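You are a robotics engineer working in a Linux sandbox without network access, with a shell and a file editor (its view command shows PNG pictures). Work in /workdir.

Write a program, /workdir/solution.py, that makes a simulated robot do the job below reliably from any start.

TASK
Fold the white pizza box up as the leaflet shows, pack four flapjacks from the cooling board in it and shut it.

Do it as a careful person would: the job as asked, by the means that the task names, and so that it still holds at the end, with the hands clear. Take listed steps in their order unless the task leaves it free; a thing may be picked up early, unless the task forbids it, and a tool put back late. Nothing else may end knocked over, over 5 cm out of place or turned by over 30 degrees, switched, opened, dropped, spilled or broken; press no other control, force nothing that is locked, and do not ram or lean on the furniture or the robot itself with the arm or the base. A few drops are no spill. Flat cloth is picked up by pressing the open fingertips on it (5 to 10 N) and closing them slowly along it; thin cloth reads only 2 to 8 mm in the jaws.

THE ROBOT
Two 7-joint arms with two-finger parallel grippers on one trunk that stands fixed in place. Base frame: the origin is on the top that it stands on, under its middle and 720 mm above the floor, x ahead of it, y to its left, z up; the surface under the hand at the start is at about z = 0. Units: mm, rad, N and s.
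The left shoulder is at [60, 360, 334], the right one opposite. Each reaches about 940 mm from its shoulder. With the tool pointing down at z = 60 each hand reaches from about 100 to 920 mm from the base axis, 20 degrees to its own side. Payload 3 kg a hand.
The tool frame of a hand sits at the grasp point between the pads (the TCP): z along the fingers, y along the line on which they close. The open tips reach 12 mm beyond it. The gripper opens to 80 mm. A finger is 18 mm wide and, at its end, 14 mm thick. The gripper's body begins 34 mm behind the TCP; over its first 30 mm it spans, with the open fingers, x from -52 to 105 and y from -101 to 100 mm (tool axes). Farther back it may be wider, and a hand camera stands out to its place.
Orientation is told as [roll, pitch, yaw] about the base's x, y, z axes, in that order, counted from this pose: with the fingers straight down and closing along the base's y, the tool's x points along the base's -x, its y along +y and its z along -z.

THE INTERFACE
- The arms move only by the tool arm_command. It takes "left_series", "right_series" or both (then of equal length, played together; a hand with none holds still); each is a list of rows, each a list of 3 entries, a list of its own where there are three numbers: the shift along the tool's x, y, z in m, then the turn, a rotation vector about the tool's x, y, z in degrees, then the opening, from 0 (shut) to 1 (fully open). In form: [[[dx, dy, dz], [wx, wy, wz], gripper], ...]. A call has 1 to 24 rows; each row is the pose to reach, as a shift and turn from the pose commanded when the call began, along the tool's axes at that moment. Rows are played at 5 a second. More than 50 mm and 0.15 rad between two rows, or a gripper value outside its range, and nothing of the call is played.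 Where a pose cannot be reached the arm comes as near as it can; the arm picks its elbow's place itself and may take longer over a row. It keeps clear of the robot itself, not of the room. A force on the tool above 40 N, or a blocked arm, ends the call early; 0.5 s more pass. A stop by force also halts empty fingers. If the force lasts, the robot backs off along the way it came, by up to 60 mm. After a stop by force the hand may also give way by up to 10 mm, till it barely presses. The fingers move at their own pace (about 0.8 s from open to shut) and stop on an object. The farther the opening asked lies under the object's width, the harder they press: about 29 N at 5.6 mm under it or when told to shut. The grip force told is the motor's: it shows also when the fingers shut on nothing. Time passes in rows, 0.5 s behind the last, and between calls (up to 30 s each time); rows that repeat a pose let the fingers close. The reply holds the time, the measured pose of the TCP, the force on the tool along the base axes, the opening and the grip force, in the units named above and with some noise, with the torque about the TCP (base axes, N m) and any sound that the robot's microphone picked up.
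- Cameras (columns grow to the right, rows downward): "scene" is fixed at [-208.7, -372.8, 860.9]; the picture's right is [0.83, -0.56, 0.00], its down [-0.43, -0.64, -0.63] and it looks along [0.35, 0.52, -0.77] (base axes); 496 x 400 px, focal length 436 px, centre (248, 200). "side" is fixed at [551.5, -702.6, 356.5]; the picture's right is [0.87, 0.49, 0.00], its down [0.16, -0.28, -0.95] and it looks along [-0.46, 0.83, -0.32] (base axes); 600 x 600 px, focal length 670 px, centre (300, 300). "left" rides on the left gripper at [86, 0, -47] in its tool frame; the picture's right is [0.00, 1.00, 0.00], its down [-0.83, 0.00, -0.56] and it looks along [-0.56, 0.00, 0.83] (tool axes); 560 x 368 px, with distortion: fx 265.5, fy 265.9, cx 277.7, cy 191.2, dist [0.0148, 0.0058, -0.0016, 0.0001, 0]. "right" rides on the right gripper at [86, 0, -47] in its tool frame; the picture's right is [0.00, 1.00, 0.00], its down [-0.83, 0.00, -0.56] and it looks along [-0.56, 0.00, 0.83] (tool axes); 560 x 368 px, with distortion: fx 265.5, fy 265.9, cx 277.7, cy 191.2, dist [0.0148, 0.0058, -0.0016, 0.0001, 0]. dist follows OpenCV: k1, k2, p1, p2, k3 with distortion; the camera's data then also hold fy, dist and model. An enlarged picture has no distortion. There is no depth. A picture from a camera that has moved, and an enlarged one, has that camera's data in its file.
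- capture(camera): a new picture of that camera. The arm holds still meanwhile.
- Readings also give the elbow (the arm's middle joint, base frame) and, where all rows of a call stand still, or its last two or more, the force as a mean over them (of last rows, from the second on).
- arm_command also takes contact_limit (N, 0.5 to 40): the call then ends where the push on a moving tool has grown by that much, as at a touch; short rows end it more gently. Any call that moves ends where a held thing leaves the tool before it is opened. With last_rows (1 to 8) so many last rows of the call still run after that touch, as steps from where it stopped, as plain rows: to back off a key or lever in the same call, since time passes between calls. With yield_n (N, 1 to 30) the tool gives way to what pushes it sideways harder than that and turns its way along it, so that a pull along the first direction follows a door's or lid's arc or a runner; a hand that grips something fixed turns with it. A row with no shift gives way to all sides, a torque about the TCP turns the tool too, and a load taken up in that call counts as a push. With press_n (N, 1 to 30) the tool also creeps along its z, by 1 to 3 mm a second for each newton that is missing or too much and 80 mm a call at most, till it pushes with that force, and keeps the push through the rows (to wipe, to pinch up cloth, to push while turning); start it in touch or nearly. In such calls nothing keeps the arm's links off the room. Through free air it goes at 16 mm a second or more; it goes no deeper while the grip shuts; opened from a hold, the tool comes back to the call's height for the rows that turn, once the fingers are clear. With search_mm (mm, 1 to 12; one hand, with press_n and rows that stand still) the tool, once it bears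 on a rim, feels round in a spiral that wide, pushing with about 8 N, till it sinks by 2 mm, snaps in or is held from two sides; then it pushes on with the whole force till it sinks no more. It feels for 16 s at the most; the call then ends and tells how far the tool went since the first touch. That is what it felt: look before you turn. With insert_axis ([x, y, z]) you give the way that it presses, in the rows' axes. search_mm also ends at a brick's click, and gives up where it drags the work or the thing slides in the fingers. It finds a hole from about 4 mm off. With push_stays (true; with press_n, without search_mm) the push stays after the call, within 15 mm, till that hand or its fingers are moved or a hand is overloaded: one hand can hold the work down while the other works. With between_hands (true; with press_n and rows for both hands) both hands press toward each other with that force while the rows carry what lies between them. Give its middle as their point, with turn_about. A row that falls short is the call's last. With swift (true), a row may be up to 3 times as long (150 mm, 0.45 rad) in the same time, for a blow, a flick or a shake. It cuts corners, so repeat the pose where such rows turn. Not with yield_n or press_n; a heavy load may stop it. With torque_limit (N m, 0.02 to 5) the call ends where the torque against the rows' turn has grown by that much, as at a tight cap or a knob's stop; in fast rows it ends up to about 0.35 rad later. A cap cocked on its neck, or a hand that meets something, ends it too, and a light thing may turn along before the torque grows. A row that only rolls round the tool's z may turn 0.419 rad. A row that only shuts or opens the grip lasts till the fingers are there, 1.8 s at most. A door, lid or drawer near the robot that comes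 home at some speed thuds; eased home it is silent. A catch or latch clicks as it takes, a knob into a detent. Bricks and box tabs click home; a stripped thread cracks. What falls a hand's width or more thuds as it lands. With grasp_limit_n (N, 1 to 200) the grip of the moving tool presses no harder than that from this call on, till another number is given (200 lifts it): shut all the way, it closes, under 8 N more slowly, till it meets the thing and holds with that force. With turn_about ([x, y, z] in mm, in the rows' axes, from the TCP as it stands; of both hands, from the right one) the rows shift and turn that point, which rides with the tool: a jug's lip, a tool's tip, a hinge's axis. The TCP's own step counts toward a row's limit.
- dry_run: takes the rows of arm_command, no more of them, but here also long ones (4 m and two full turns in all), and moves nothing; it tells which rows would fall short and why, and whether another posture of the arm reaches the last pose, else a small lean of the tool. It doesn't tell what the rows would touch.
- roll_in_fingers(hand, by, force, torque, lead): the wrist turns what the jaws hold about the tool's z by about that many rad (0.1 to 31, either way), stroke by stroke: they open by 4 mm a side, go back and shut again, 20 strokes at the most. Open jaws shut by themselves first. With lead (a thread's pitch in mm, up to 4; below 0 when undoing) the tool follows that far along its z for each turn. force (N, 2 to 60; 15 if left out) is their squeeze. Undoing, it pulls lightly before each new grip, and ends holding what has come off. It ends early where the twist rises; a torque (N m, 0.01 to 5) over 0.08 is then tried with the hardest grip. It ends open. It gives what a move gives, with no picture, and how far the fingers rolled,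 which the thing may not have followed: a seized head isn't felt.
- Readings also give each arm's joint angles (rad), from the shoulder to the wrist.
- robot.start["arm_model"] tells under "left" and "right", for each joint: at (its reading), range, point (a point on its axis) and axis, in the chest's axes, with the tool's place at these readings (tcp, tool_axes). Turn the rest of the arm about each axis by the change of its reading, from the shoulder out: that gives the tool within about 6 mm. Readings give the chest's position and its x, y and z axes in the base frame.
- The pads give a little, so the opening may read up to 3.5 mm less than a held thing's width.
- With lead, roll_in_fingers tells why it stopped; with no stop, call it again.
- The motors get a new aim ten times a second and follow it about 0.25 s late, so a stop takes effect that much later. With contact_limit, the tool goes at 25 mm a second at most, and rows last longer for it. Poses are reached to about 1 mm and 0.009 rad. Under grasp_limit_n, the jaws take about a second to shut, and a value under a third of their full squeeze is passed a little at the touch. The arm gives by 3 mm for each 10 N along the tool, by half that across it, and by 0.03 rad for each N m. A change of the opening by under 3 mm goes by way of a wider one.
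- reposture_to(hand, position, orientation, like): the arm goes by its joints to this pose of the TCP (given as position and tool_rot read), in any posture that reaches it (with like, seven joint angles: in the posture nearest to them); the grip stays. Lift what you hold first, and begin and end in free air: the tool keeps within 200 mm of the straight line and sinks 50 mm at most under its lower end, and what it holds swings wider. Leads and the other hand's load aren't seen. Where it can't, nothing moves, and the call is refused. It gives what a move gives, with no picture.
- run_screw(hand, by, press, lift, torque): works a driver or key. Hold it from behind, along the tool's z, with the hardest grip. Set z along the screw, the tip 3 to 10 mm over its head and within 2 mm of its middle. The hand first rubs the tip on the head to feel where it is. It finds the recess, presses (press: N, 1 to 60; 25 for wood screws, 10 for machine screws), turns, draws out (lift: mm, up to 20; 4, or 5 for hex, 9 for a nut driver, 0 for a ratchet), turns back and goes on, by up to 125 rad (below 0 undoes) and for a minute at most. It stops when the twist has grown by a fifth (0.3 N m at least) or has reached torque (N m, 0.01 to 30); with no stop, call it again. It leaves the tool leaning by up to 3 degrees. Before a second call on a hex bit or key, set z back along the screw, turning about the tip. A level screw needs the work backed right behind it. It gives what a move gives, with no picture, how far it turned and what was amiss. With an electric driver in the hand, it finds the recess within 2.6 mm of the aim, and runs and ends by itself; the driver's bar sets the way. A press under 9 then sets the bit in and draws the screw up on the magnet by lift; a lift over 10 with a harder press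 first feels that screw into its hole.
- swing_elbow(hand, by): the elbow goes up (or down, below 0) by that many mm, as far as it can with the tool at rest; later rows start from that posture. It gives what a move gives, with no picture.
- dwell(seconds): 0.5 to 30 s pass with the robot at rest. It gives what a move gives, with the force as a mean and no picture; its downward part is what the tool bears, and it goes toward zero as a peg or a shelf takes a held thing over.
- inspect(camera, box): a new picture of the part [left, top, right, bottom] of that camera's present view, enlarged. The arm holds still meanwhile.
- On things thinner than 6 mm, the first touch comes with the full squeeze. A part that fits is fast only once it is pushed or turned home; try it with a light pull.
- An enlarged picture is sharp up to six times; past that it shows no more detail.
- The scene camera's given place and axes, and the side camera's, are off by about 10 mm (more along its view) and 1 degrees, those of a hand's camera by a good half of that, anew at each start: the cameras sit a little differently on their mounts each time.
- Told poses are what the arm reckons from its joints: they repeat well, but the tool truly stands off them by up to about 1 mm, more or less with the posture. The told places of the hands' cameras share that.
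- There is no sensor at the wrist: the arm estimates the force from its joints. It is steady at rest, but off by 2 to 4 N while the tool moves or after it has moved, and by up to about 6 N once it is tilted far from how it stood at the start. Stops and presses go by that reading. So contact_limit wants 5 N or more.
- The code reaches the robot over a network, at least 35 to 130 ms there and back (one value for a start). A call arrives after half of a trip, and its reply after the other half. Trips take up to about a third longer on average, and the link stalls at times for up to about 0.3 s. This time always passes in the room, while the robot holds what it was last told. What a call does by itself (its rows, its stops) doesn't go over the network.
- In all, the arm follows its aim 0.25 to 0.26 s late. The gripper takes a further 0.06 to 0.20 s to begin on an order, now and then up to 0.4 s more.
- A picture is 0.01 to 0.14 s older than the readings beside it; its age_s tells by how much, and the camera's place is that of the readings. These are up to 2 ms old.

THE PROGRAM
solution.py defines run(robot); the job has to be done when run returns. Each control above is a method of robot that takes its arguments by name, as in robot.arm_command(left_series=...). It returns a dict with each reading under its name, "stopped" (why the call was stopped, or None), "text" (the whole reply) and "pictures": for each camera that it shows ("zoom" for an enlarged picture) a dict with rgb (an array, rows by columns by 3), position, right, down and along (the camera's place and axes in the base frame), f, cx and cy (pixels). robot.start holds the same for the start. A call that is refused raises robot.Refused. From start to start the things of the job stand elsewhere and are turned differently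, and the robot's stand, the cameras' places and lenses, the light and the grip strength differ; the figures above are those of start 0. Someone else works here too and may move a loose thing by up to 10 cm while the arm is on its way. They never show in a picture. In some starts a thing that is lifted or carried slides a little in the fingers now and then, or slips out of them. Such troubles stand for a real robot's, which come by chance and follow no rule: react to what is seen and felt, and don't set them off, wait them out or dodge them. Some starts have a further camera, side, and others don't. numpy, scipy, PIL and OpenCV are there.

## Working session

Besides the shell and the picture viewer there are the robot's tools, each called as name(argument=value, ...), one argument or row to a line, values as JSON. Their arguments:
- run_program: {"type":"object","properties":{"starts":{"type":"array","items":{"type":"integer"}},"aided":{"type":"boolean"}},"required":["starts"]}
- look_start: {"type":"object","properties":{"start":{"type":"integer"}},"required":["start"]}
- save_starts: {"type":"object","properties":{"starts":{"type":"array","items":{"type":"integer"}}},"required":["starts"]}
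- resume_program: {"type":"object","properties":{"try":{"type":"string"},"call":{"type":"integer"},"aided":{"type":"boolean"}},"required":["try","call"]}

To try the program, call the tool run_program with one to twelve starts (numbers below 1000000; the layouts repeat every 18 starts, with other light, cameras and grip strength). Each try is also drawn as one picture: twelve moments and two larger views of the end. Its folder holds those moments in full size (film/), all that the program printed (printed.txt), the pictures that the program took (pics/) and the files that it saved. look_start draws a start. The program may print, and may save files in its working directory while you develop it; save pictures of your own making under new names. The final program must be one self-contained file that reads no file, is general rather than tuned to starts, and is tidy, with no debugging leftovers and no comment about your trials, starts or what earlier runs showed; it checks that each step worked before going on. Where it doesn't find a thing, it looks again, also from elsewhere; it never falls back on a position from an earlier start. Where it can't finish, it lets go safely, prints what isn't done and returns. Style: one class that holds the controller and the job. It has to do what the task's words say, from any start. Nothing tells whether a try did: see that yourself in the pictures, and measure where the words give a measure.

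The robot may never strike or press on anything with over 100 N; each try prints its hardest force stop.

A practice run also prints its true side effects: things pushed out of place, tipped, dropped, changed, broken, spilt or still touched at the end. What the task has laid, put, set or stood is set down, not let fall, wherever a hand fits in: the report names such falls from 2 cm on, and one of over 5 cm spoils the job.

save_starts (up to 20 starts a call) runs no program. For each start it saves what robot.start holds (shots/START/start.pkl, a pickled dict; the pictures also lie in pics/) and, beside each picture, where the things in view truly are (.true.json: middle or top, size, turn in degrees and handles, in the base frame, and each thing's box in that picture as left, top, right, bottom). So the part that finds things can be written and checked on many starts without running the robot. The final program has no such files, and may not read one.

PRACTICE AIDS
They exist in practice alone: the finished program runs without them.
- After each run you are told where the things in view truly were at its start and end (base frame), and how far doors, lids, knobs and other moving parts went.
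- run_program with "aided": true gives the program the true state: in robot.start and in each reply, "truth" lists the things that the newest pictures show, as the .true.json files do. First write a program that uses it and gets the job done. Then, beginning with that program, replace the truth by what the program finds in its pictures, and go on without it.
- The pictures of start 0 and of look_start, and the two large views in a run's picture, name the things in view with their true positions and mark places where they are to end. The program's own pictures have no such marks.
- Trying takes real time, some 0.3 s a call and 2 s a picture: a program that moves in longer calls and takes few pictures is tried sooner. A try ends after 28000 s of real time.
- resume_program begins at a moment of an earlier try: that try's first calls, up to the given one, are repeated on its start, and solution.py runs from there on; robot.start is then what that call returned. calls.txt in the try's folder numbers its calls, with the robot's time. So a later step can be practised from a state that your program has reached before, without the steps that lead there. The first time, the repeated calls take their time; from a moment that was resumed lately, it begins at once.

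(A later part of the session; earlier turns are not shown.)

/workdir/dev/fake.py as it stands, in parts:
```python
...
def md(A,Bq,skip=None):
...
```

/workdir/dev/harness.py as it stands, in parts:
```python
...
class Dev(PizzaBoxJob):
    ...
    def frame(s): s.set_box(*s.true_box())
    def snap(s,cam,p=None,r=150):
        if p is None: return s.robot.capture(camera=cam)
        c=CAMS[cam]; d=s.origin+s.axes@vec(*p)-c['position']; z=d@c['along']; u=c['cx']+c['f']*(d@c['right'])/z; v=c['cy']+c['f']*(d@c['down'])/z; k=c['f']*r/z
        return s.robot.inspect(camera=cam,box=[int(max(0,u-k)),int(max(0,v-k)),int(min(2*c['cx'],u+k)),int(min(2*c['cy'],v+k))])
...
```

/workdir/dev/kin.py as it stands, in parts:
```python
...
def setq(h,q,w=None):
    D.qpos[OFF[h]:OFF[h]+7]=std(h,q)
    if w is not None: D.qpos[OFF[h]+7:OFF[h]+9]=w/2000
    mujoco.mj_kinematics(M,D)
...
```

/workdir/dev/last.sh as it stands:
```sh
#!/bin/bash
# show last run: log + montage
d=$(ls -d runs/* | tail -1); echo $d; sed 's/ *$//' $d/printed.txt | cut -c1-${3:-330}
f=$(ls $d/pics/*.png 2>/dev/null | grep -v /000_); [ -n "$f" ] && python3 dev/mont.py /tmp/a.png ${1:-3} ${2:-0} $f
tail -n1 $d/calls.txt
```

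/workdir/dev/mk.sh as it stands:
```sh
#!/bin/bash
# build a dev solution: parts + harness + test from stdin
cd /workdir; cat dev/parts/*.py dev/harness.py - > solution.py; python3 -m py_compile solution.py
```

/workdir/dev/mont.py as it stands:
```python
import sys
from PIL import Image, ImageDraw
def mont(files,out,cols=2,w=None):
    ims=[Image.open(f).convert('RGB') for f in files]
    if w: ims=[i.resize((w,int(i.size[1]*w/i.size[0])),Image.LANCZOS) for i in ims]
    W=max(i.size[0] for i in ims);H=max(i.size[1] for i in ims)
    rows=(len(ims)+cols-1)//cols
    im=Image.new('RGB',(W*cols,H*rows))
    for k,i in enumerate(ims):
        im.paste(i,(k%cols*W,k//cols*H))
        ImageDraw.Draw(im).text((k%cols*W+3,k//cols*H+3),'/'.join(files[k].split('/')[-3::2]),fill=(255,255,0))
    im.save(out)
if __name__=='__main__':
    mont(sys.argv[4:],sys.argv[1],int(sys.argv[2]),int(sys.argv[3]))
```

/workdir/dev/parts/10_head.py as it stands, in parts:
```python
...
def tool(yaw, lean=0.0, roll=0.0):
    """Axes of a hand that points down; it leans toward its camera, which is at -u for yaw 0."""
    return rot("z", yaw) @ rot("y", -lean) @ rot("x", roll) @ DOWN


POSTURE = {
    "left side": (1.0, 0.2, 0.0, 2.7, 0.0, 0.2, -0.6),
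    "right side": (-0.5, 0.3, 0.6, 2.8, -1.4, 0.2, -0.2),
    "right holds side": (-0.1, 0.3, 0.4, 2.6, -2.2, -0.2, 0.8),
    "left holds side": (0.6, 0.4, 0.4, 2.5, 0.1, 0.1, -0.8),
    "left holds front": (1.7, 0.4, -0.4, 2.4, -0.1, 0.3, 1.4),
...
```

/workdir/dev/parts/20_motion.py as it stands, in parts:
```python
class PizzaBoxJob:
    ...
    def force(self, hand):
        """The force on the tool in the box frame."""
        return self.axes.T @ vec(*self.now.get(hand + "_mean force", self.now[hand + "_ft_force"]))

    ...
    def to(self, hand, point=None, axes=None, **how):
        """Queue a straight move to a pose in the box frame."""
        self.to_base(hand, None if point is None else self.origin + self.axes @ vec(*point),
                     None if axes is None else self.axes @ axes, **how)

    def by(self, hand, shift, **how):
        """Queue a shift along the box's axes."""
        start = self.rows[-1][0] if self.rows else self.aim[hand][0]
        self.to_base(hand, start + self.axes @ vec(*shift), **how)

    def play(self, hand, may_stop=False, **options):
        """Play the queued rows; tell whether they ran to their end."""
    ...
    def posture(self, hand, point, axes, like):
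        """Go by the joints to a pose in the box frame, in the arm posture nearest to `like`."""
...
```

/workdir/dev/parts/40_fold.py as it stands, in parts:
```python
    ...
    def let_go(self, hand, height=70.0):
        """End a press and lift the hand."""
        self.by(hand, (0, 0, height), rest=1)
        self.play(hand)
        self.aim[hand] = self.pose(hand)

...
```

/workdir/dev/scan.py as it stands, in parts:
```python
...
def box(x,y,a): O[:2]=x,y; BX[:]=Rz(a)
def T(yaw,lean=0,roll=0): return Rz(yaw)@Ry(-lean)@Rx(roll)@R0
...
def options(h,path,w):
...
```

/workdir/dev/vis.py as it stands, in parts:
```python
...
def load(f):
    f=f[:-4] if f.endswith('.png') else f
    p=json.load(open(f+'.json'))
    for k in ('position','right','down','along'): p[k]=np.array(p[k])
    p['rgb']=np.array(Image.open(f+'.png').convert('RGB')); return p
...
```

View /tmp/a.png

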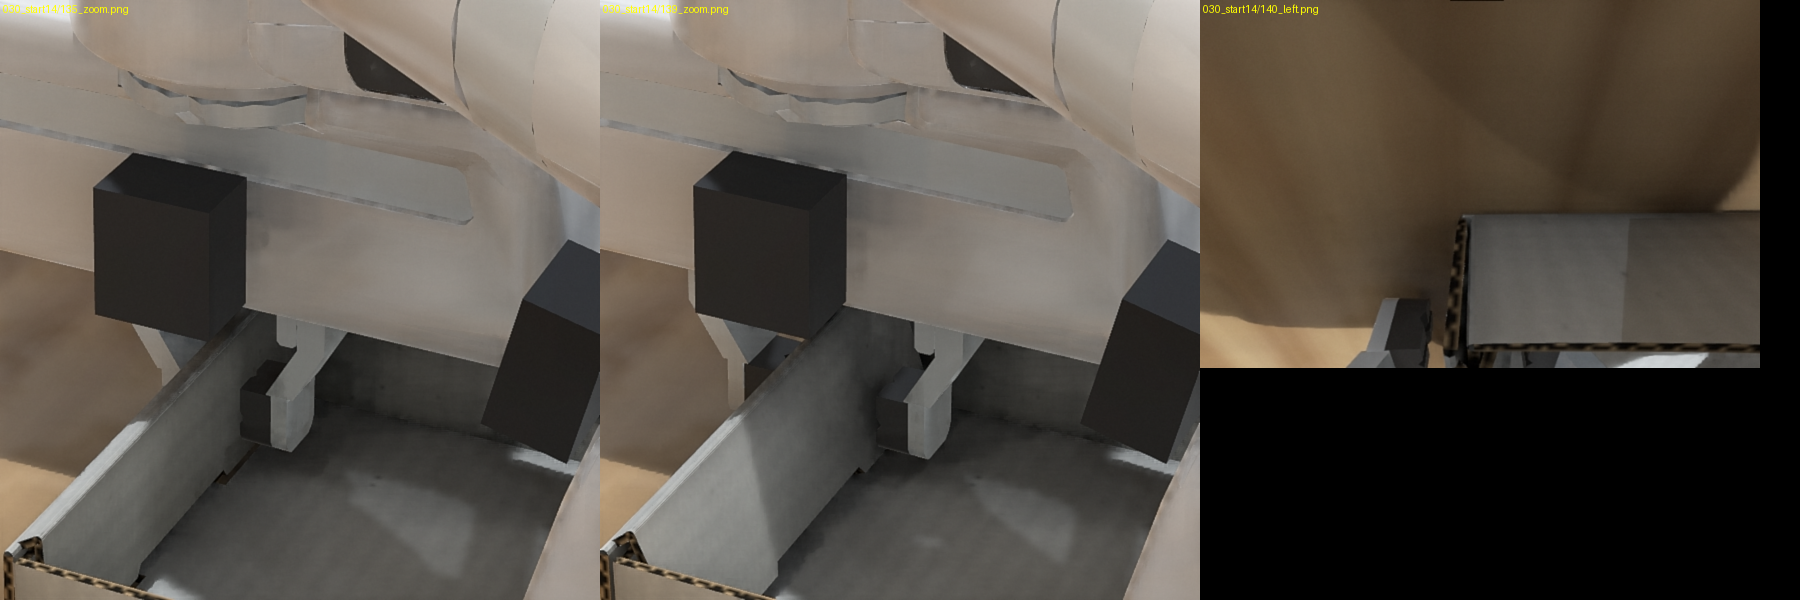

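```bash
cd /workdir/dev && cat > /tmp/s.py <<'E'
import sys; sys.path.insert(0,'/workdir/dev')
from scan import *
box(322,-117,0)
for lv,ll in ((44,0),(50,12)):
  q,e=ik('left',[1.17,0.42,0,2.48,0,0.24,-0.4],O+V(-78,lv,21),T(-90,ll)); print(lv,ll,q)
  for v,R in ((-55,(90,12)),(-55,(90,22)),(-55,(135,22)),(-50,(180,25))):
    out=[]
    for Q,m,c in options('right',[((-78,v,90),T(*R)),((-78,v,53),T(*R))],0):
        setq('left',q,9); d=(99,)
        for x in Q: setq('right',x,0); d=min(d,md(G['left'],G['right']))
        out.append((min(d[0],40)+100*min(m,.3),d,c,round(m,2),Q[0].round(1).tolist()))
    out.sort(key=lambda r:-r[0])
    for o in out[:2]: print('  ',v,R,*o[1:])
E
python3 /tmp/s.py
```

```text
44 0 [ 1.17  0.45  0.    2.45 -0.    0.24 -0.4 ]
   -55 (90, 12) (8, 'left_bbox', 'right_bbox') (81, 'right_cam', 'w_table') 0.27 [0.0, 0.1, 0.4, 2.8, -2.4, -0.2, 1.3]
   -55 (90, 12) (8, 'left_bbox', 'right_bbox') (81, 'right_cam', 'w_table') 0.21 [0.2, 0.1, 0.2, 2.8, -2.3, -0.2, 1.1]
   -55 (135, 22) (-5, 'left_nub', 'right_hand') (63, 'right_cam', 'w_table') 0.12 [-0.0, 0.3, 0.4, 2.6, -2.6, -0.5, 0.6]
   -55 (135, 22) (-5, 'left_nub', 'right_hand') (63, 'right_cam', 'w_table') 0.1 [0.1, 0.3, 0.2, 2.6, -2.5, -0.5, 0.5]
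   -50 (180, 25) (-45, 'left_l7', 'right_hand') (58, 'right_cam', 'w_table') 0.14 [-0.4, -0.1, 1.2, 2.9, 0.6, 0.8, -3.0]
   -50 (180, 25) (-45, 'left_l7', 'right_hand') (58, 'right_cam', 'w_table') 0.12 [2.0, -0.3, -1.4, 2.9, -0.0, 0.6, -2.5]
50 12 [ 0.92  0.47  0.22  2.57  0.09 -0.08 -0.56]
   -55 (90, 12) (27, 'left_bbox', 'right_bbox') (81, 'right_cam', 'w_table') 0.27 [0.0, 0.1, 0.4, 2.8, -2.4, -0.2, 1.3]
   -55 (90, 12) (27, 'left_bbox', 'right_bbox') (81, 'right_cam', 'w_table') 0.21 [0.2, 0.1, 0.2, 2.8, -2.3, -0.2, 1.1]
   -55 (135, 22) (22, 'left_hand', 'right_hand') (63, 'right_cam', 'w_table') 0.12 [-0.0, 0.3, 0.4, 2.6, -2.6, -0.5, 0.6]
   -55 (135, 22) (22, 'left_hand', 'right_hand') (63, 'right_cam', 'w_table') 0.1 [0.1, 0.3, 0.2, 2.6, -2.5, -0.5, 0.5]
   -50 (180, 25) (-21, 'left_bbox', 'right_hand') (76, 'right_stalk', 'w_table') 0.15 [-0.3, -0.1, 1.0, 2.9, 0.6, 0.7, -2.9]
   -50 (180, 25) (-21, 'left_bbox', 'right_hand') (58, 'right_cam', 'w_table') 0.15 [-0.1, -0.1, 0.8, 2.9, 0.5, 0.7, -2.9]
```

```bash
cd /workdir/dev && ./mk.sh <<'E'
def test(j):
    j.frame(); hand='left'; j.jaw['left']=0
    try:
        j.let_go('right',80)
        j.to('right',(70,-90,100),tool(180,12),jaw=0); j.play('right')
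        j.posture('right',(40,-130,100),tool(90,0),POSTURE['right holds side'])
        j.to('right',(-78,-100,90),tool(90,12)); j.play('right')
        j.posture('right',(-78,-64,80),tool(90,12),(0.0, 0.1, 0.4, 2.8, -2.4, -0.2, 1.3))
        j.to('right',(-78,-64,60),speed=60,rest=1); j.play('right')
        for k in range(6):
            j.by('right',(0,0,-2.5),speed=10,rest=2); j.play('right')
        j.to('left',jaw=30,rest=3); j.play('left')
        j.let_go('right',30)
    finally: j.snap('side',(-80,0,30),90); j.snap('left')
E

```

```text
(no output)
```

resume_program(
  try="030_start14",
  call=103,
  aided=true,
)

```text
start 14: the program ran to its end; ended at 233 s after 5 calls; force stops 0; side effects: bake box front is still touched; bake box inner is still touched; picture: runs/031_start14/film.png
truly, at the start (base frame, mm): white pizza box middle [148.0, -130.0, 2.0], turned -84.0 degrees; flapjack middle [98.0, 226.0, 19.0], turned -84.0 degrees; white pizza box inside top [150.0, -129.0, 3.0], turned -84.0 degrees; flapjack middle [202.0, 134.0, 19.0], turned -83.0 degrees; flapjack middle [98.0, 134.0, 19.0], turned -87.0 degrees; flapjack middle [202.0, 226.0, 19.0], turned -91.0 degrees; leaflet middle [466.0, 284.0, 133.0], turned -88.0 degrees; white pizza box lid flap middle [434.0, -99.0, 2.0], turned to 0.0 degrees (shut 90.0, open 0.0); white pizza box left lid wing middle [337.0, -22.0, 2.0], turned to 0.0 degrees (shut 90.0, open 0.0); white pizza box lid middle [343.0, -108.0, 2.0], turned to 0.0 degrees (shut 90.0, open 0.0)
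truly, at the end (base frame, mm): white pizza box middle [324.0, -118.0, 2.0], turned -89.0 degrees; flapjack middle [98.0, 226.0, 19.0], turned -84.0 degrees; white pizza box inside top [326.0, -118.0, 3.0], turned -89.0 degrees; flapjack middle [202.0, 134.0, 19.0], turned -83.0 degrees; flapjack middle [98.0, 134.0, 19.0], turned -87.0 degrees; flapjack middle [202.0, 226.0, 19.0], turned -91.0 degrees; white pizza box left front ear middle [245.0, -65.0, 22.0], turned to 89.9 degrees (shut 90.0, open 0.0); white pizza box front wall middle [243.0, -119.0, 21.0], turned to 90.7 degrees (shut 90.0, open 0.0); white pizza box inner wall middle [249.0, -119.0, 24.0], turned to 120.7 degrees (shut 90.0, open 0.0); white pizza box wall top middle [246.0, -119.0, 41.0], turned to 58.5 degrees (shut 90.0, open 0.0); white pizza box right back ear middle [407.0, -173.0, 22.0], turned to 78.8 degrees (shut 90.0, open 0.0); white pizza box left side middle [323.0, -41.0, 21.0], turned to 86.8 degrees (shut 90.0, open 0.0); white pizza box right front ear middle [247.0, -173.0, 22.0], turned to 89.9 degrees (shut 90.0, open 0.0); white pizza box right side middle [325.0, -196.0, 21.0], turned to 86.8 degrees (shut 90.0, open 0.0); white pizza box back wall middle [425.0, -117.0, 2.0], turned to -0.3 degrees (shut 90.0, open 0.0); white pizza box left back ear middle [405.0, -61.0, 22.0], turned to 81.1 degrees (shut 90.0, open 0.0)
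truly, parts that move: white pizza box lid flap turns from 90 (shut) to 0 (open) degrees: 0 at the start, 0 to 0 on the way, 0 at the end; white pizza box left lid wing turns from 90 (shut) to 0 (open) degrees: 0 at the start, 0 to 0 on the way, 0 at the end; white pizza box lid turns from 90 (shut) to 0 (open) degrees: 0 at the start, -0.3 to 0 on the way, -0.2 at the end; white pizza box left front ear turns from 90 (shut) to 0 (open) degrees: 89.1 at the start, 89.1 to 89.9 on the way, 89.9 at the end; white pizza box inner wall turns from 90 (shut) to 0 (open) degrees: 103 at the start, 103 to 121.4 on the way, 120.7 at the end; white pizza box front wall turns from 90 (shut) to 0 (open) degrees: 88.2 at the start, 88.2 to 90.7 on the way, 90.7 at the end; white pizza box wall top turns from 90 (shut) to 0 (open) degrees: 44.2 at the start, 44.2 to 58.5 on the way, 58.5 at the end; white pizza box back wall turns from 90 (shut) to 0 (open) degrees: 0.4 at the start, -0.3 to 0.4 on the way, -0.3 at the end
```

```bash
cd /workdir && dev/last.sh 3
```

```text
runs/031_start14
1 let_go  t232 R[ 53.  -13.4  86.4] F[-1  0  1] w63.7 BOX(324,-118,2 y1 t0) fw=91 iw=121 lbe=81 lfe=90 ls=87 rbe=79 rfe=90 rs=87 wt=58
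2 test  t233 R[ 70.3 -89.8  99.9] F[0 0 1] w0.0
3 snap insp t0
4 snap capt t0
Traceback (most recent call last):
Refused: it found no way there; nothing moved

107 233.3 s capture
```

```bash
cd /workdir/dev && ./mk.sh <<'E'
def test(j):
    j.frame(); hand='left'; j.jaw['left']=0
    if hasattr(j,'fake'):
        j.posture('right',(57,-12,17),tool(180,15),POSTURE['right holds back'])
        j.posture('left',(-78,44,21),tool(-90),[1.17,0.45,0,2.45,0,0.24,-0.4])
    try:
        j.let_go('right',80)
        j.to('right',(100,-60,110),tool(180),jaw=0)
        j.to('right',(90,-100,110),tool(90,12)); j.play('right')
        j.posture('right',(60,-100,110),tool(90,12),POSTURE['right holds side'])
        j.to('right',(-78,-100,90),tool(90,12)); j.play('right')
        j.posture('right',(-78,-80,80),tool(90,12),(0.0, 0.1, 0.4, 2.8, -2.4, -0.2, 1.3))
        j.to('right',(-78,-64,70),speed=60); j.to('right',(-78,-64,60),speed=60,rest=1); j.play('right')
        for k in range(6):
            j.by('right',(0,0,-2.5),speed=10,rest=2); j.play('right')
        j.to('left',jaw=30,rest=3); j.play('left')
        j.let_go('right',30)
    finally: j.snap('side',(-80,0,30),90); j.snap('left')
E
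python3 fake.py 2 14 | sed -n 3,9p
```

```text
   7 let_go 227 r  arms 8 left_hand right_bbox | world 79 right_cam w_table | j4 0.50  [-0.87  0.76  1.32  2.53 -0.85  0.88 -1.97]
  10 test 415 r  arms 37 left_nub right_bbox | world 99   | j4 0.24  [-1.29  0.41  1.41  2.8  -0.66  0.32 -0.83]
  13 test 416 r POST arms 45 left_nub right_hand | world 99   | j6 0.08  [ 0.42  0.29 -0.24  2.41 -2.54 -0.49  1.22]
  15 test 417 r  arms 58 left_l7 right_bbox | world 99   | j4 0.11  [ 0.19  0.06 -0.03  2.93 -2.1  -0.24  0.71]
  18 test 418 r POST arms 38 left_l7 right_bbox | world 99   | j4 0.11  [-0.24  0.15  0.53  2.84 -2.31 -0.17  1.03]
  19 test 419 r  arms 19 left_bbox right_bbox | world 88 right_cam w_table | j4 0.21  [-0.25  0.26  0.58  2.81 -2.3  -0.08  1.04]
  21 test 421 r  arms 17 left_bbox right_bbox | world 85 right_cam w_table | j4 0.23  [-0.26  0.28  0.59  2.8  -2.3  -0.06  1.05]
```

resume_program(
  try="030_start14",
  call=103,
  aided=true,
)

```text
start 14: the program ran to its end; ended at 253 s after 15 calls; force stops 1, the hardest at 40 N; side effects: bake box front is still touched; bake box roll is still touched; bake box inner is still touched; picture: runs/032_start14/film.png
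truly, at the start (base frame, mm): white pizza box middle [148.0, -130.0, 2.0], turned -84.0 degrees; flapjack middle [98.0, 226.0, 19.0], turned -84.0 degrees; white pizza box inside top [150.0, -129.0, 3.0], turned -84.0 degrees; flapjack middle [202.0, 134.0, 19.0], turned -83.0 degrees; flapjack middle [98.0, 134.0, 19.0], turned -87.0 degrees; flapjack middle [202.0, 226.0, 19.0], turned -91.0 degrees; leaflet middle [466.0, 284.0, 133.0], turned -88.0 degrees; white pizza box lid flap middle [434.0, -99.0, 2.0], turned to 0.0 degrees (shut 90.0, open 0.0); white pizza box left lid wing middle [337.0, -22.0, 2.0], turned to 0.0 degrees (shut 90.0, open 0.0); white pizza box lid middle [343.0, -108.0, 2.0], turned to 0.0 degrees (shut 90.0, open 0.0)
truly, at the end (base frame, mm): white pizza box middle [319.0, -114.0, 2.0], turned -85.0 degrees; flapjack middle [98.0, 226.0, 19.0], turned -84.0 degrees; white pizza box inside top [321.0, -114.0, 3.0], turned -85.0 degrees; flapjack middle [202.0, 134.0, 19.0], turned -83.0 degrees; flapjack middle [98.0, 134.0, 19.0], turned -87.0 degrees; flapjack middle [202.0, 226.0, 19.0], turned -91.0 degrees; white pizza box left front ear middle [236.0, -67.0, 21.0], turned to 89.1 degrees (shut 90.0, open 0.0); white pizza box right front ear middle [246.0, -175.0, 21.0], turned to 89.1 degrees (shut 90.0, open 0.0); white pizza box inner wall middle [251.0, -120.0, 28.0], turned to 94.5 degrees (shut 90.0, open 0.0); white pizza box front wall middle [237.0, -121.0, 21.0], turned to 86.4 degrees (shut 90.0, open 0.0); white pizza box wall top middle [238.0, -121.0, 42.0], turned to 55.5 degrees (shut 90.0, open 0.0); white pizza box left side middle [312.0, -37.0, 21.0], turned to 87.5 degrees (shut 90.0, open 0.0);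 white pizza box right side middle [326.0, -191.0, 21.0], turned to 87.6 degrees (shut 90.0, open 0.0); white pizza box left back ear middle [395.0, -51.0, 22.0], turned to 81.0 degrees (shut 90.0, open 0.0); white pizza box right back ear middle [406.0, -162.0, 21.0], turned to 78.7 degrees (shut 90.0, open 0.0); white pizza box back wall middle [419.0, -105.0, 2.0], turned to -0.1 degrees (shut 90.0, open 0.0)
truly, parts that move: white pizza box lid flap turns from 90 (shut) to 0 (open) degrees: 0 at the start, 0 to 0 on the way, 0 at the end; white pizza box left lid wing turns from 90 (shut) to 0 (open) degrees: 0 at the start, 0 to 0 on the way, 0 at the end; white pizza box lid turns from 90 (shut) to 0 (open) degrees: 0 at the start, -0.3 to 0 on the way, -0 at the end; white pizza box left front ear turns from 90 (shut) to 0 (open) degrees: 89.1 at the start, 89.1 to 90 on the way, 89.1 at the end; white pizza box inner wall turns from 90 (shut) to 0 (open) degrees: 103 at the start, 94.5 to 121.4 on the way, 94.5 at the end; white pizza box front wall turns from 90 (shut) to 0 (open) degrees: 88.2 at the start, 86.4 to 90.7 on the way, 86.4 at the end; white pizza box wall top turns from 90 (shut) to 0 (open) degrees: 44.2 at the start, 44.2 to 60.7 on the way, 55.5 at the end; white pizza box back wall turns from 90 (shut) to 0 (open) degrees: 0.4 at the start, -0.7 to 0.4 on the way, -0.1 at the end
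```

```bash
cd /workdir && dev/last.sh 3
```

```text
runs/032_start14
1 let_go  t232 R[ 53.  -13.4  86.4] F[-1  0  1] w63.7 BOX(324,-118,2 y1 t0) fw=91 iw=121 lbe=81 lfe=90 ls=87 rbe=79 rfe=90 rs=87 wt=58
2 test  t235 R[ 90.6 -99.8 110.4] F[ 0 -1  0] w0.0
3 test repo t239 R[  60.  -100.1  109.9] F[ 1 -1  0] w0.0
4 test  t240 R[ -78.8 -100.2   89.4] F[0 0 0] w0.0
5 test repo t242 R[-77.9 -80.1  79.9] F[ 1 -1  0] w0.0
6 test  t243 R[-78.1 -63.7  60. ] F[ 1 -1  0] w0.0
7 test  t244 R[-78.  -64.   57.8] F[ 0 -1  2] w0.0
8 test  t246 R[-77.9 -64.   57.3] F[0 0 7] w0.0
9 test  t247 R[-78.3 -63.9  57.2] F[ 1  0 15] w0.0 wt=59
10 test  t249 R[-78.4 -64.   57. ] F[ 1 -1 25] w0.0 iw=120
11 test  t250 R[-78.5 -64.   56.8] F[ 1 -1 32] w0.0 wt=60
12 test  t251 R[-78.5 -64.   56.7] F[ 0 -1 38] w0.0 iw=119
13 test  t252 L[-77.5  43.9  20.7] F[ 0  0 -1] w30.2 BOX(319,-114,2 y5 t0) fw=86 iw=97 wt=53 stopped in row 1 (right hand): the force on the tool passed its limit at 40 N (the readings are from after the stop); the commanded pose is now the measured one
14 snap insp t0
15 snap capt t0
Traceback (most recent call last):
  File "solution.py", line 422, in test
    j.to('left',jaw=30,rest=3); j.play('left')
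                                ~~~~~~^^^^^^^^
  File "solution.py", line 142, in play
    raise Trouble(f"the {hand} hand was held up: {stop}")
<run_path>.Trouble: the left hand was held up: stopped in row 1 (right hand): the force on the tool passed its limit at 40 N (the readings are from after the stop); the commanded pose is now the measured one

118 252.5 s capture
```

```bash
cd /workdir/dev && ./mk.sh <<'E'
def test(j):
    j.frame(); hand='left'; j.jaw['left']=0
    try:
        j.to('left',jaw=10.6,rest=4); j.play('left'); print(j.now['left_grip_force'])
        for k in range(6):
            j.by('right',(0,0,-2.5),speed=10,rest=2); j.play('right')
            if j.force('right')[2]>26: break
        j.by('right',(0,0,15),speed=30); j.play('right')
        j.to('left',jaw=30,rest=3); j.play('left')
    finally: j.snap('side',(-80,0,30),90); j.snap('left')
E

```

```text
(no output)
```

resume_program(
  try="032_start14",
  call=109,
  aided=true,
)

```text
start 14: the program ran to its end; ended at 255 s after 10 calls; force stops 0; side effects: bake box front is still touched; bake box inner is still touched; picture: runs/033_start14/film.png
truly, at the start (base frame, mm): white pizza box middle [148.0, -130.0, 2.0], turned -84.0 degrees; flapjack middle [98.0, 226.0, 19.0], turned -84.0 degrees; white pizza box inside top [150.0, -129.0, 3.0], turned -84.0 degrees; flapjack middle [202.0, 134.0, 19.0], turned -83.0 degrees; flapjack middle [98.0, 134.0, 19.0], turned -87.0 degrees; flapjack middle [202.0, 226.0, 19.0], turned -91.0 degrees; leaflet middle [466.0, 284.0, 133.0], turned -88.0 degrees; white pizza box lid flap middle [434.0, -99.0, 2.0], turned to 0.0 degrees (shut 90.0, open 0.0); white pizza box left lid wing middle [337.0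, -22.0, 2.0], turned to 0.0 degrees (shut 90.0, open 0.0); white pizza box lid middle [343.0, -108.0, 2.0], turned to 0.0 degrees (shut 90.0, open 0.0)
truly, at the end (base frame, mm): white pizza box middle [316.0, -118.0, 2.0], turned -89.0 degrees; flapjack middle [98.0, 226.0, 19.0], turned -84.0 degrees; white pizza box inside top [318.0, -118.0, 3.0], turned -89.0 degrees; flapjack middle [202.0, 134.0, 19.0], turned -83.0 degrees; flapjack middle [98.0, 134.0, 19.0], turned -87.0 degrees; flapjack middle [202.0, 226.0, 19.0], turned -91.0 degrees; white pizza box left front ear middle [236.0, -66.0, 21.0], turned to 89.0 degrees (shut 90.0, open 0.0); white pizza box right front ear middle [239.0, -174.0, 21.0], turned to 89.1 degrees (shut 90.0, open 0.0); white pizza box inner wall middle [248.0, -120.0, 29.0], turned to 95.3 degrees (shut 90.0, open 0.0); white pizza box front wall middle [233.0, -120.0, 21.0], turned to 85.8 degrees (shut 90.0, open 0.0); white pizza box wall top middle [234.0, -120.0, 42.0], turned to 51.4 degrees (shut 90.0, open 0.0); white pizza box left side middle [314.0, -41.0, 21.0], turned to 87.6 degrees (shut 90.0, open 0.0); white pizza box right side middle [318.0, -196.0, 21.0], turned to 87.6 degrees (shut 90.0, open 0.0); white pizza box left back ear middle [397.0, -61.0, 21.0], turned to 81.0 degrees (shut 90.0, open 0.0); white pizza box right back ear middle [400.0, -173.0, 21.0], turned to 78.6 degrees (shut 90.0, open 0.0); white pizza box back wall middle [417.0, -116.0, 2.0], turned to 0.0 degrees (shut 90.0, open 0.0)
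truly, parts that move: white pizza box lid flap turns from 90 (shut) to 0 (open) degrees: 0 at the start, 0 to 0 on the way, 0 at the end; white pizza box left lid wing turns from 90 (shut) to 0 (open) degrees: 0 at the start, 0 to 0 on the way, 0 at the end; white pizza box lid turns from 90 (shut) to 0 (open) degrees: 0 at the start, -0.3 to 0 on the way, -0 at the end; white pizza box left front ear turns from 90 (shut) to 0 (open) degrees: 89.1 at the start, 89 to 89.9 on the way, 89 at the end; white pizza box inner wall turns from 90 (shut) to 0 (open) degrees: 103 at the start, 95.3 to 121.4 on the way, 95.3 at the end; white pizza box front wall turns from 90 (shut) to 0 (open) degrees: 88.2 at the start, 85.8 to 90.7 on the way, 85.8 at the end; white pizza box wall top turns from 90 (shut) to 0 (open) degrees: 44.2 at the start, 44.2 to 70.9 on the way, 51.4 at the end; white pizza box back wall turns from 90 (shut) to 0 (open) degrees: 0.4 at the start, -0.3 to 0.4 on the way, 0 at the end
```

```bash
cd /workdir && dev/last.sh 3
```

```text
runs/033_start14
1 test  t245 L[-77.4  43.9  21.2] F[1 0 1] w11.5 BOX(323,-118,2 y1 t0) fw=90 iw=120 lbe=81 lfe=90 ls=87 rbe=79 rfe=90 rs=87 wt=54
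2.7
2 test  t246 R[-78.  -64.1  58.1] F[1 0 3] w0.0
3 test  t248 R[-78.  -64.1  57.7] F[ 2  0 11] w0.0 wt=56
4 test  t249 R[-77.7 -64.1  56.8] F[ 2 -1 16] w0.0 iw=113 wt=64
5 test  t251 R[-77.7 -64.2  56.1] F[ 2 -1 21] w0.0 fw=90 iw=106 wt=71
6 test  t252 R[-77.8 -64.2  56. ] F[ 2 -1 28] w0.0
7 test  t253 R[-78.3 -63.4  62.7] F[0 0 0] w0.0 iw=109 wt=68
8 test  t255 L[-77.2  43.8  20.4] F[1 1 2] w30.2 BOX(316,-118,2 y1 t0) fw=86 iw=95 wt=51
9 snap insp t0
10 snap capt t0

119 255.0 s capture
```

```bash
cd /workdir/dev && ./mk.sh <<'E'
def test(j):
    j.frame(); hand='left'; j.jaw['left']=0
    try:
        j.to('left',jaw=9.2,rest=4); j.play('left'); print(j.now['left_grip_force'])
        j.to('right',rest=7); j.play('right',press_n=26,push_stays=True)
        j.to('left',jaw=0,rest=4); j.play('left'); print(j.now['left_grip_force'])
        j.to('left',jaw=11,rest=4); j.play('left'); print(j.now['left_grip_force'])
        j.to('left',jaw=15,rest=4); j.play('left'); print(j.now['left_grip_force'])
        j.let_go('right',30)
        j.to('left',jaw=30,rest=3); j.play('left')
    finally: j.snap('side',(-80,0,30),90); j.snap('left')
E

```

```text
(no output)
```

resume_program(
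  try="032_start14",
  call=109,
  aided=true,
)

```text
start 14: the program ran to its end; ended at 256 s after 10 calls; force stops 0; side effects: none; picture: runs/034_start14/film.png
truly, at the start (base frame, mm): white pizza box middle [148.0, -130.0, 2.0], turned -84.0 degrees; flapjack middle [98.0, 226.0, 19.0], turned -84.0 degrees; white pizza box inside top [150.0, -129.0, 3.0], turned -84.0 degrees; flapjack middle [202.0, 134.0, 19.0], turned -83.0 degrees; flapjack middle [98.0, 134.0, 19.0], turned -87.0 degrees; flapjack middle [202.0, 226.0, 19.0], turned -91.0 degrees; leaflet middle [466.0, 284.0, 133.0], turned -88.0 degrees; white pizza box lid flap middle [434.0, -99.0, 2.0], turned to 0.0 degrees (shut 90.0, open 0.0); white pizza box left lid wing middle [337.0, -22.0, 2.0], turned to 0.0 degrees (shut 90.0, open 0.0); white pizza box lid middle [343.0, -108.0, 2.0], turned to 0.0 degrees (shut 90.0, open 0.0)
truly, at the end (base frame, mm): white pizza box middle [324.0, -117.0, 2.0], turned -89.0 degrees; flapjack middle [98.0, 226.0, 19.0], turned -84.0 degrees; white pizza box inside top [326.0, -117.0, 3.0], turned -89.0 degrees; flapjack middle [98.0, 134.0, 19.0], turned -87.0 degrees; flapjack middle [202.0, 226.0, 19.0], turned -91.0 degrees; white pizza box left front ear middle [245.0, -64.0, 21.0], turned to 89.5 degrees (shut 90.0, open 0.0); white pizza box front wall middle [242.0, -118.0, 21.0], turned to 89.2 degrees (shut 90.0, open 0.0); white pizza box inner wall middle [249.0, -118.0, 22.0], turned to 96.0 degrees (shut 90.0, open 0.0); white pizza box wall top middle [245.0, -118.0, 40.0], turned to 82.8 degrees (shut 90.0, open 0.0); white pizza box right front ear middle [246.0, -171.0, 21.0], turned to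 89.5 degrees (shut 90.0, open 0.0); white pizza box left side middle [323.0, -40.0, 21.0], turned to 88.6 degrees (shut 90.0, open 0.0); white pizza box right side middle [325.0, -194.0, 21.0], turned to 88.6 degrees (shut 90.0, open 0.0); white pizza box left back ear middle [405.0, -61.0, 21.0], turned to 81.0 degrees (shut 90.0, open 0.0); white pizza box right back ear middle [407.0, -172.0, 21.0], turned to 78.7 degrees (shut 90.0, open 0.0); white pizza box back wall middle [425.0, -116.0, 2.0], turned to -0.2 degrees (shut 90.0, open 0.0); cooling board middle [150.0, 180.0, 4.0], turned -90.0 degrees
truly, parts that move: white pizza box lid flap turns from 90 (shut) to 0 (open) degrees: 0 at the start, 0 to 0 on the way, 0 at the end; white pizza box left lid wing turns from 90 (shut) to 0 (open) degrees: 0 at the start, 0 to 0 on the way, 0 at the end; white pizza box lid turns from 90 (shut) to 0 (open) degrees: 0 at the start, 0 to 0 on the way, 0 at the end; white pizza box left front ear turns from 90 (shut) to 0 (open) degrees: 89.9 at the start, 89.5 to 89.9 on the way, 89.5 at the end; white pizza box right front ear turns from 90 (shut) to 0 (open) degrees: 89.9 at the start, 89.5 to 89.9 on the way, 89.5 at the end; white pizza box front wall turns from 90 (shut) to 0 (open) degrees: 90.7 at the start, 89.2 to 90.7 on the way, 89.2 at the end; white pizza box inner wall turns from 90 (shut) to 0 (open) degrees: 120.3 at the start, 96 to 121.3 on the way, 96 at the end; white pizza box wall top turns from 90 (shut) to 0 (open) degrees: 58.9 at the start, 54.7 to 84.6 on the way, 82.8 at the end
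```

```bash
cd /workdir && dev/last.sh 3
```

```text
runs/034_start14
1 test  t245 L[-77.4  44.   21.2] F[1 0 1] w10.4 BOX(324,-118,2 y1 t0) fw=91 iw=121 lbe=81 lfe=90 ls=87 rbe=79 rfe=90 rs=87 wt=55
6.4
2 test  t246 R[-77.5 -64.1  56.8] F[ 1 -5 14] w0.0 iw=111 wt=69 stopped in row 4 (left hand): the held thing left the tool; the commanded pose is now the measured one
3 test  t248 R[-77.5 -63.7  55. ] F[ 3 -9 21] w0.0 iw=100 ls=88 rs=88 wt=80 heard: click, click
4 test  t249 L[-77.8  44.7  20.6] F[-1  1  0] w9.4
25.1
5 test  t251 L[-77.8  44.7  20.7] F[0 0 0] w10.8 iw=98 wt=82
0.0
6 test  t253 L[-78.   44.2  20.8] F[1 1 0] w14.8 iw=96 wt=85
0.1
7 let_go  t254 R[-77.7 -61.7  78.2] F[ 0 -2  0] w0.0 fw=89 wt=83
8 test  t256 L[-78.1  44.   20.7] F[1 2 2] w29.5
9 snap insp t0
10 snap capt t0

119 255.9 s capture
```

View /tmp/a.png

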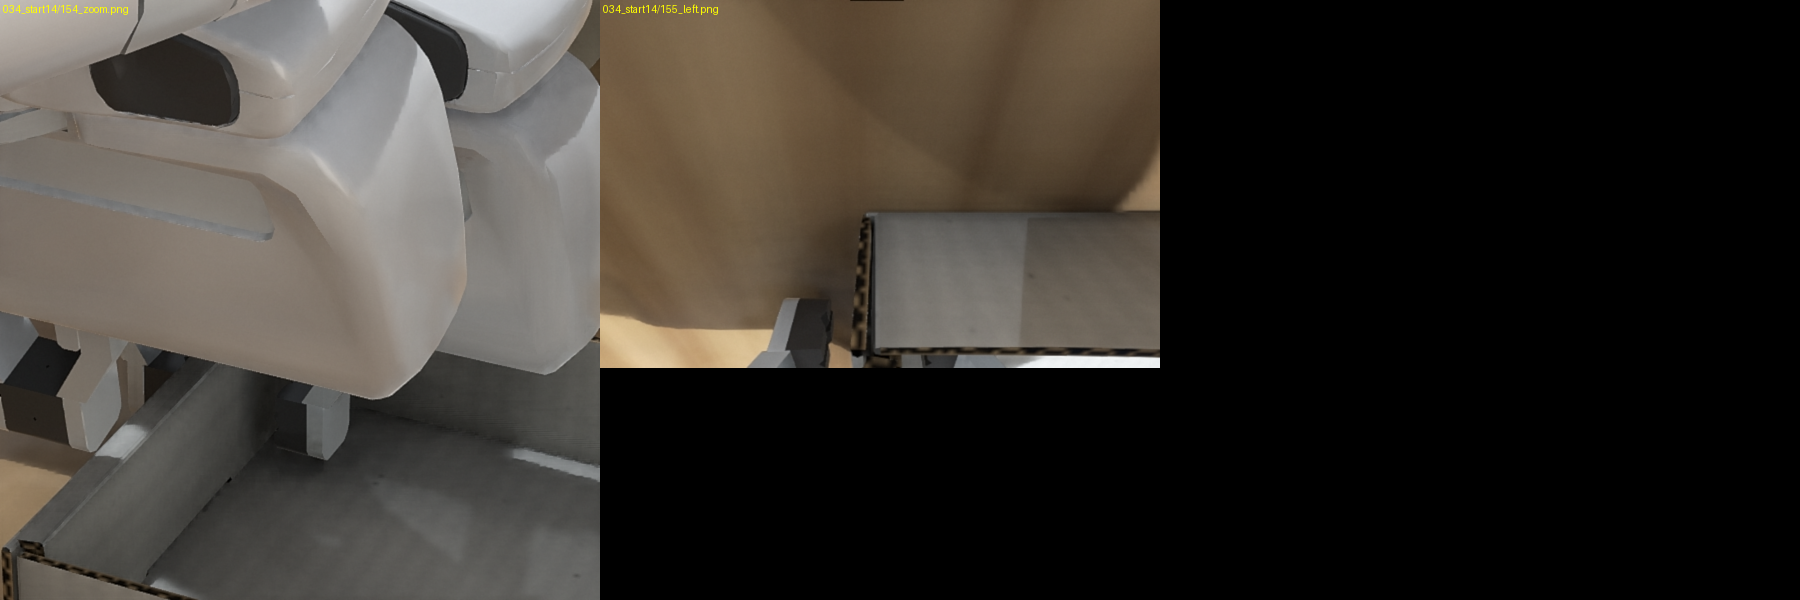

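```bash
cd /workdir && python3 - <<'E'
import pickle
h=pickle.load(open('runs/034_start14/hist.pkl','rb'))
print(h[2]['text']); print([k for k in h[2]])
for t in h[-1]['truth']: print(t)
E
ls runs/00[1-5]*/pics | head -60
```

```text
clock: 247.6
left_position: [245.3, -75.1, 20.6]
left_tool_rot: [-0.004, 0.002, -1.555]
left_ft_force: [-1.4, 2.2, 0.3]
left_mean force: [-1.15, 1.67, 0.81]
left_torque: [0.04, -0.14, 0.08]
left_grip_width: 9.4
left_grip_force: 4.5
left_joint angles: [1.126, 0.457, 0.033, 2.442, -0.051, 0.244, -0.351]
left_elbow: [150.0, 165.9, 580.8]
right_position: [247.8, -183.2, 55.0]
right_tool_rot: [-0.009, -0.201, 1.59]
right_ft_force: [3.0, -8.3, 22.5]
right_mean force: [2.83, -8.68, 21.11]
right_still pressing with: 26
right_torque: [-0.1, -0.24, 0.01]
right_grip_width: 0.0
right_grip_force: 18.2
right_joint angles: [-0.302, 0.283, 0.586, 2.815, -2.243, -0.049, 0.916]
right_elbow: [221.1, -362.0, 618.1]
right joints allow a turn about the tool's z of: [1.047, -0.873]
chest position: [-0.0, 0.0, 334.1]
chest axes: [[1.0, 0.0, 0.0002], [0.0, 1.0, -0.0001], [-0.0002, 0.0001, 1.0]]
heard: click, click
['stopped', 'text', 'clock', 'left_position', 'left_tool_rot', 'left_ft_force', 'left_mean force', 'left_torque', 'left_grip_width', 'left_grip_force', 'left_joint angles', 'left_elbow', 'right_position', 'right_tool_rot', 'right_ft_force', 'right_mean force', 'right_still pressing with', 'right_torque', 'right_grip_width', 'right_grip_force', 'right_joint angles', 'right_elbow', "right joints allow a turn about the tool's z of", 'chest position', 'chest axes', 'heard', 'truth']
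{'name': 'white pizza box', 'centre': [324.0, -117.0, 2.0], 'size': [153.0, 163.0, 3.0], 'yaw': -89.0, 'tilt': 0, 'foot_top_z': [0.0, 3.0]}
{'name': 'flapjack', 'centre': [98.0, 226.0, 19.0], 'size': [46.0, 52.0, 21.0], 'yaw': -84.0, 'tilt': 0, 'foot_top_z': [8.0, 29.0]}
{'name': 'white pizza box inside', 'top': [326.0, -117.0, 3.0], 'size': [126.0, 126.0], 'yaw': -89.0}
{'name': 'flapjack', 'centre': [98.0, 134.0, 19.0], 'size': [46.0, 52.0, 21.0], 'yaw': -87.0, 'tilt': 0, 'foot_top_z': [8.0, 29.0]}
{'name': 'flapjack', 'centre': [202.0, 226.0, 19.0], 'size': [46.0, 52.0, 21.0], 'yaw': -91.0, 'tilt': 0, 'foot_top_z': [8.0, 29.0]}
{'name': 'white pizza box left front ear', 'centre': [245.0, -64.0, 21.0], 'handles': [[245.0, -82.0, 14.0]], 'moves': 'turns', 'axis': [0.0, 0.02, 1.0], 'pivot': [245.0, -41.0, 21.0], 'now': 89.5, 'shut_open': [90.0, 0.0]}
{'name': 'white pizza box front wall', 'centre': [242.0, -118.0, 21.0], 'moves': 'turns', 'axis': [-0.01, 1.0, 0.0], 'pivot': [242.0, -118.0, 2.0], 'now': 89.2, 'shut_open': [90.0, 0.0]}
{'name': 'white pizza box inner wall', 'centre': [249.0, -118.0, 22.0], 'handles': [[249.0, -118.0, 11.0]], 'moves': 'turns', 'axis': [-0.01, 1.0, 0.0], 'pivot': [248.0, -118.0, 40.0], 'now': 96.0, 'shut_open': [90.0, 0.0]}
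{'name': 'white pizza box wall top', 'centre': [245.0, -118.0, 40.0], 'moves': 'turns', 'axis': [-0.01, 1.0, 0.0], 'pivot': [242.0, -118.0, 40.0], 'now': 82.8, 'shut_open': [90.0, 0.0]}
{'name': 'white pizza box right front ear', 'centre': [246.0, -171.0, 21.0], 'handles': [[246.0, -154.0, 17.0]], 'moves': 'turns', 'axis': [0.0, 0.02, -1.0], 'pivot': [246.0, -195.0, 21.0], 'now': 89.5, 'shut_open': [90.0, 0.0]}
{'name': 'white pizza box left side', 'centre': [323.0, -40.0, 21.0], 'moves': 'turns', 'axis': [1.0, 0.01, 0.0], 'pivot': [323.0, -40.0, 2.0], 'now': 88.6, 'shut_open': [90.0, 0.0]}
{'name': 'white pizza box right side', 'centre': [325.0, -194.0, 21.0], 'moves': 'turns', 'axis': [-1.0, -0.01, 0.0], 'pivot': [325.0, -193.0, 2.0], 'now': 88.6, 'shut_open': [90.0, 0.0]}
{'name': 'white pizza box left back ear', 'centre': [405.0, -61.0, 21.0], 'handles': [[407.0, -76.0, 13.0]], 'moves': 'turns', 'axis': [0.0, -0.02, -1.0], 'pivot': [401.0, -39.0, 21.0], 'now': 81.0, 'shut_open': [90.0, 0.0]}
{'name': 'white pizza box right back ear', 'centre': [407.0, -172.0, 21.0], 'handles': [[410.0, -156.0, 17.0]], 'moves': 'turns', 'axis': [0.0, -0.02, 1.0], 'pivot': [403.0, -193.0, 21.0], 'now': 78.7, 'shut_open': [90.0, 0.0]}
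{'name': 'white pizza box back wall', 'centre': [425.0, -116.0, 2.0], 'moves': 'turns', 'axis': [0.01, -1.0, 0.0], 'pivot': [405.0, -116.0, 2.0], 'now': -0.2, 'shut_open': [90.0, 0.0]}
{'name': 'cooling board', 'centre': [150.0, 180.0, 4.0], 'size': [190.0, 220.0, 8.0], 'yaw': -90.0, 'tilt': 0, 'foot_top_z': [0.0, 8.0]}
runs/002_start4/pics:
000_left.json
000_left.png
000_right.json
000_right.png
000_scene.json
000_scene.png
000_side.json
000_side.png
001_zoom.json
001_zoom.png
002_zoom.json
002_zoom.png
003_zoom.json
003_zoom.png
004_zoom.json
004_zoom.png
005_zoom.json
005_zoom.png
007_right.json
007_right.png
009_right.json
009_right.png
012_right.json
012_right.png

runs/003_start4/pics:
000_left.json
000_left.png
000_right.json
000_right.png
000_scene.json
000_scene.png
000_side.json
000_side.png
002_right.json
002_right.png
003_zoom.json
003_zoom.png
004_zoom.json
004_zoom.png
005_zoom.json
005_zoom.png
006_zoom.json
006_zoom.png
009_right.json
009_right.png
010_zoom.json
010_zoom.png
011_zoom.json
011_zoom.png
012_zoom.json
012_zoom.png
013_zoom.json
013_zoom.png
019_left.json
019_left.png
020_zoom.json
020_zoom.png
023_left.json
```

```bash
cd /workdir && ls -t /tmp/*.png | head -40; ls runs/001*/pics
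```

```text
/tmp/a.png
/tmp/b.png
/tmp/right.png
/tmp/side1.png
/tmp/side0.png
/tmp/scene1.png
/tmp/scene0.pngls: cannot access 'runs/001*/pics': No such file or directory
```

View /workdir/start0/pics/000_left.png

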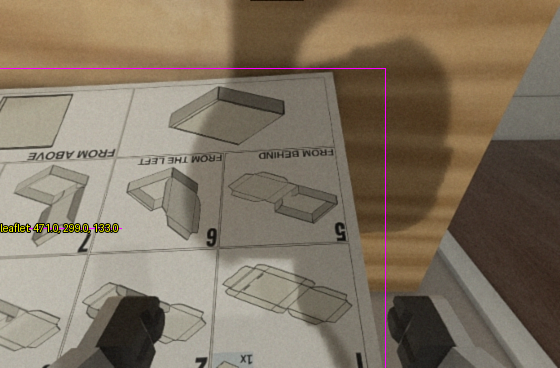

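```bash
cd /workdir && python3 dev/mont.py /tmp/a.png 3 0 runs/002_start4/pics/00[1-5]_zoom.png; python3 -c "
from PIL import Image
i=Image.open('/tmp/a.png'); print(i.size); i.rotate(180).save('/tmp/a.png')"
```

```text
(1800, 1200)
```

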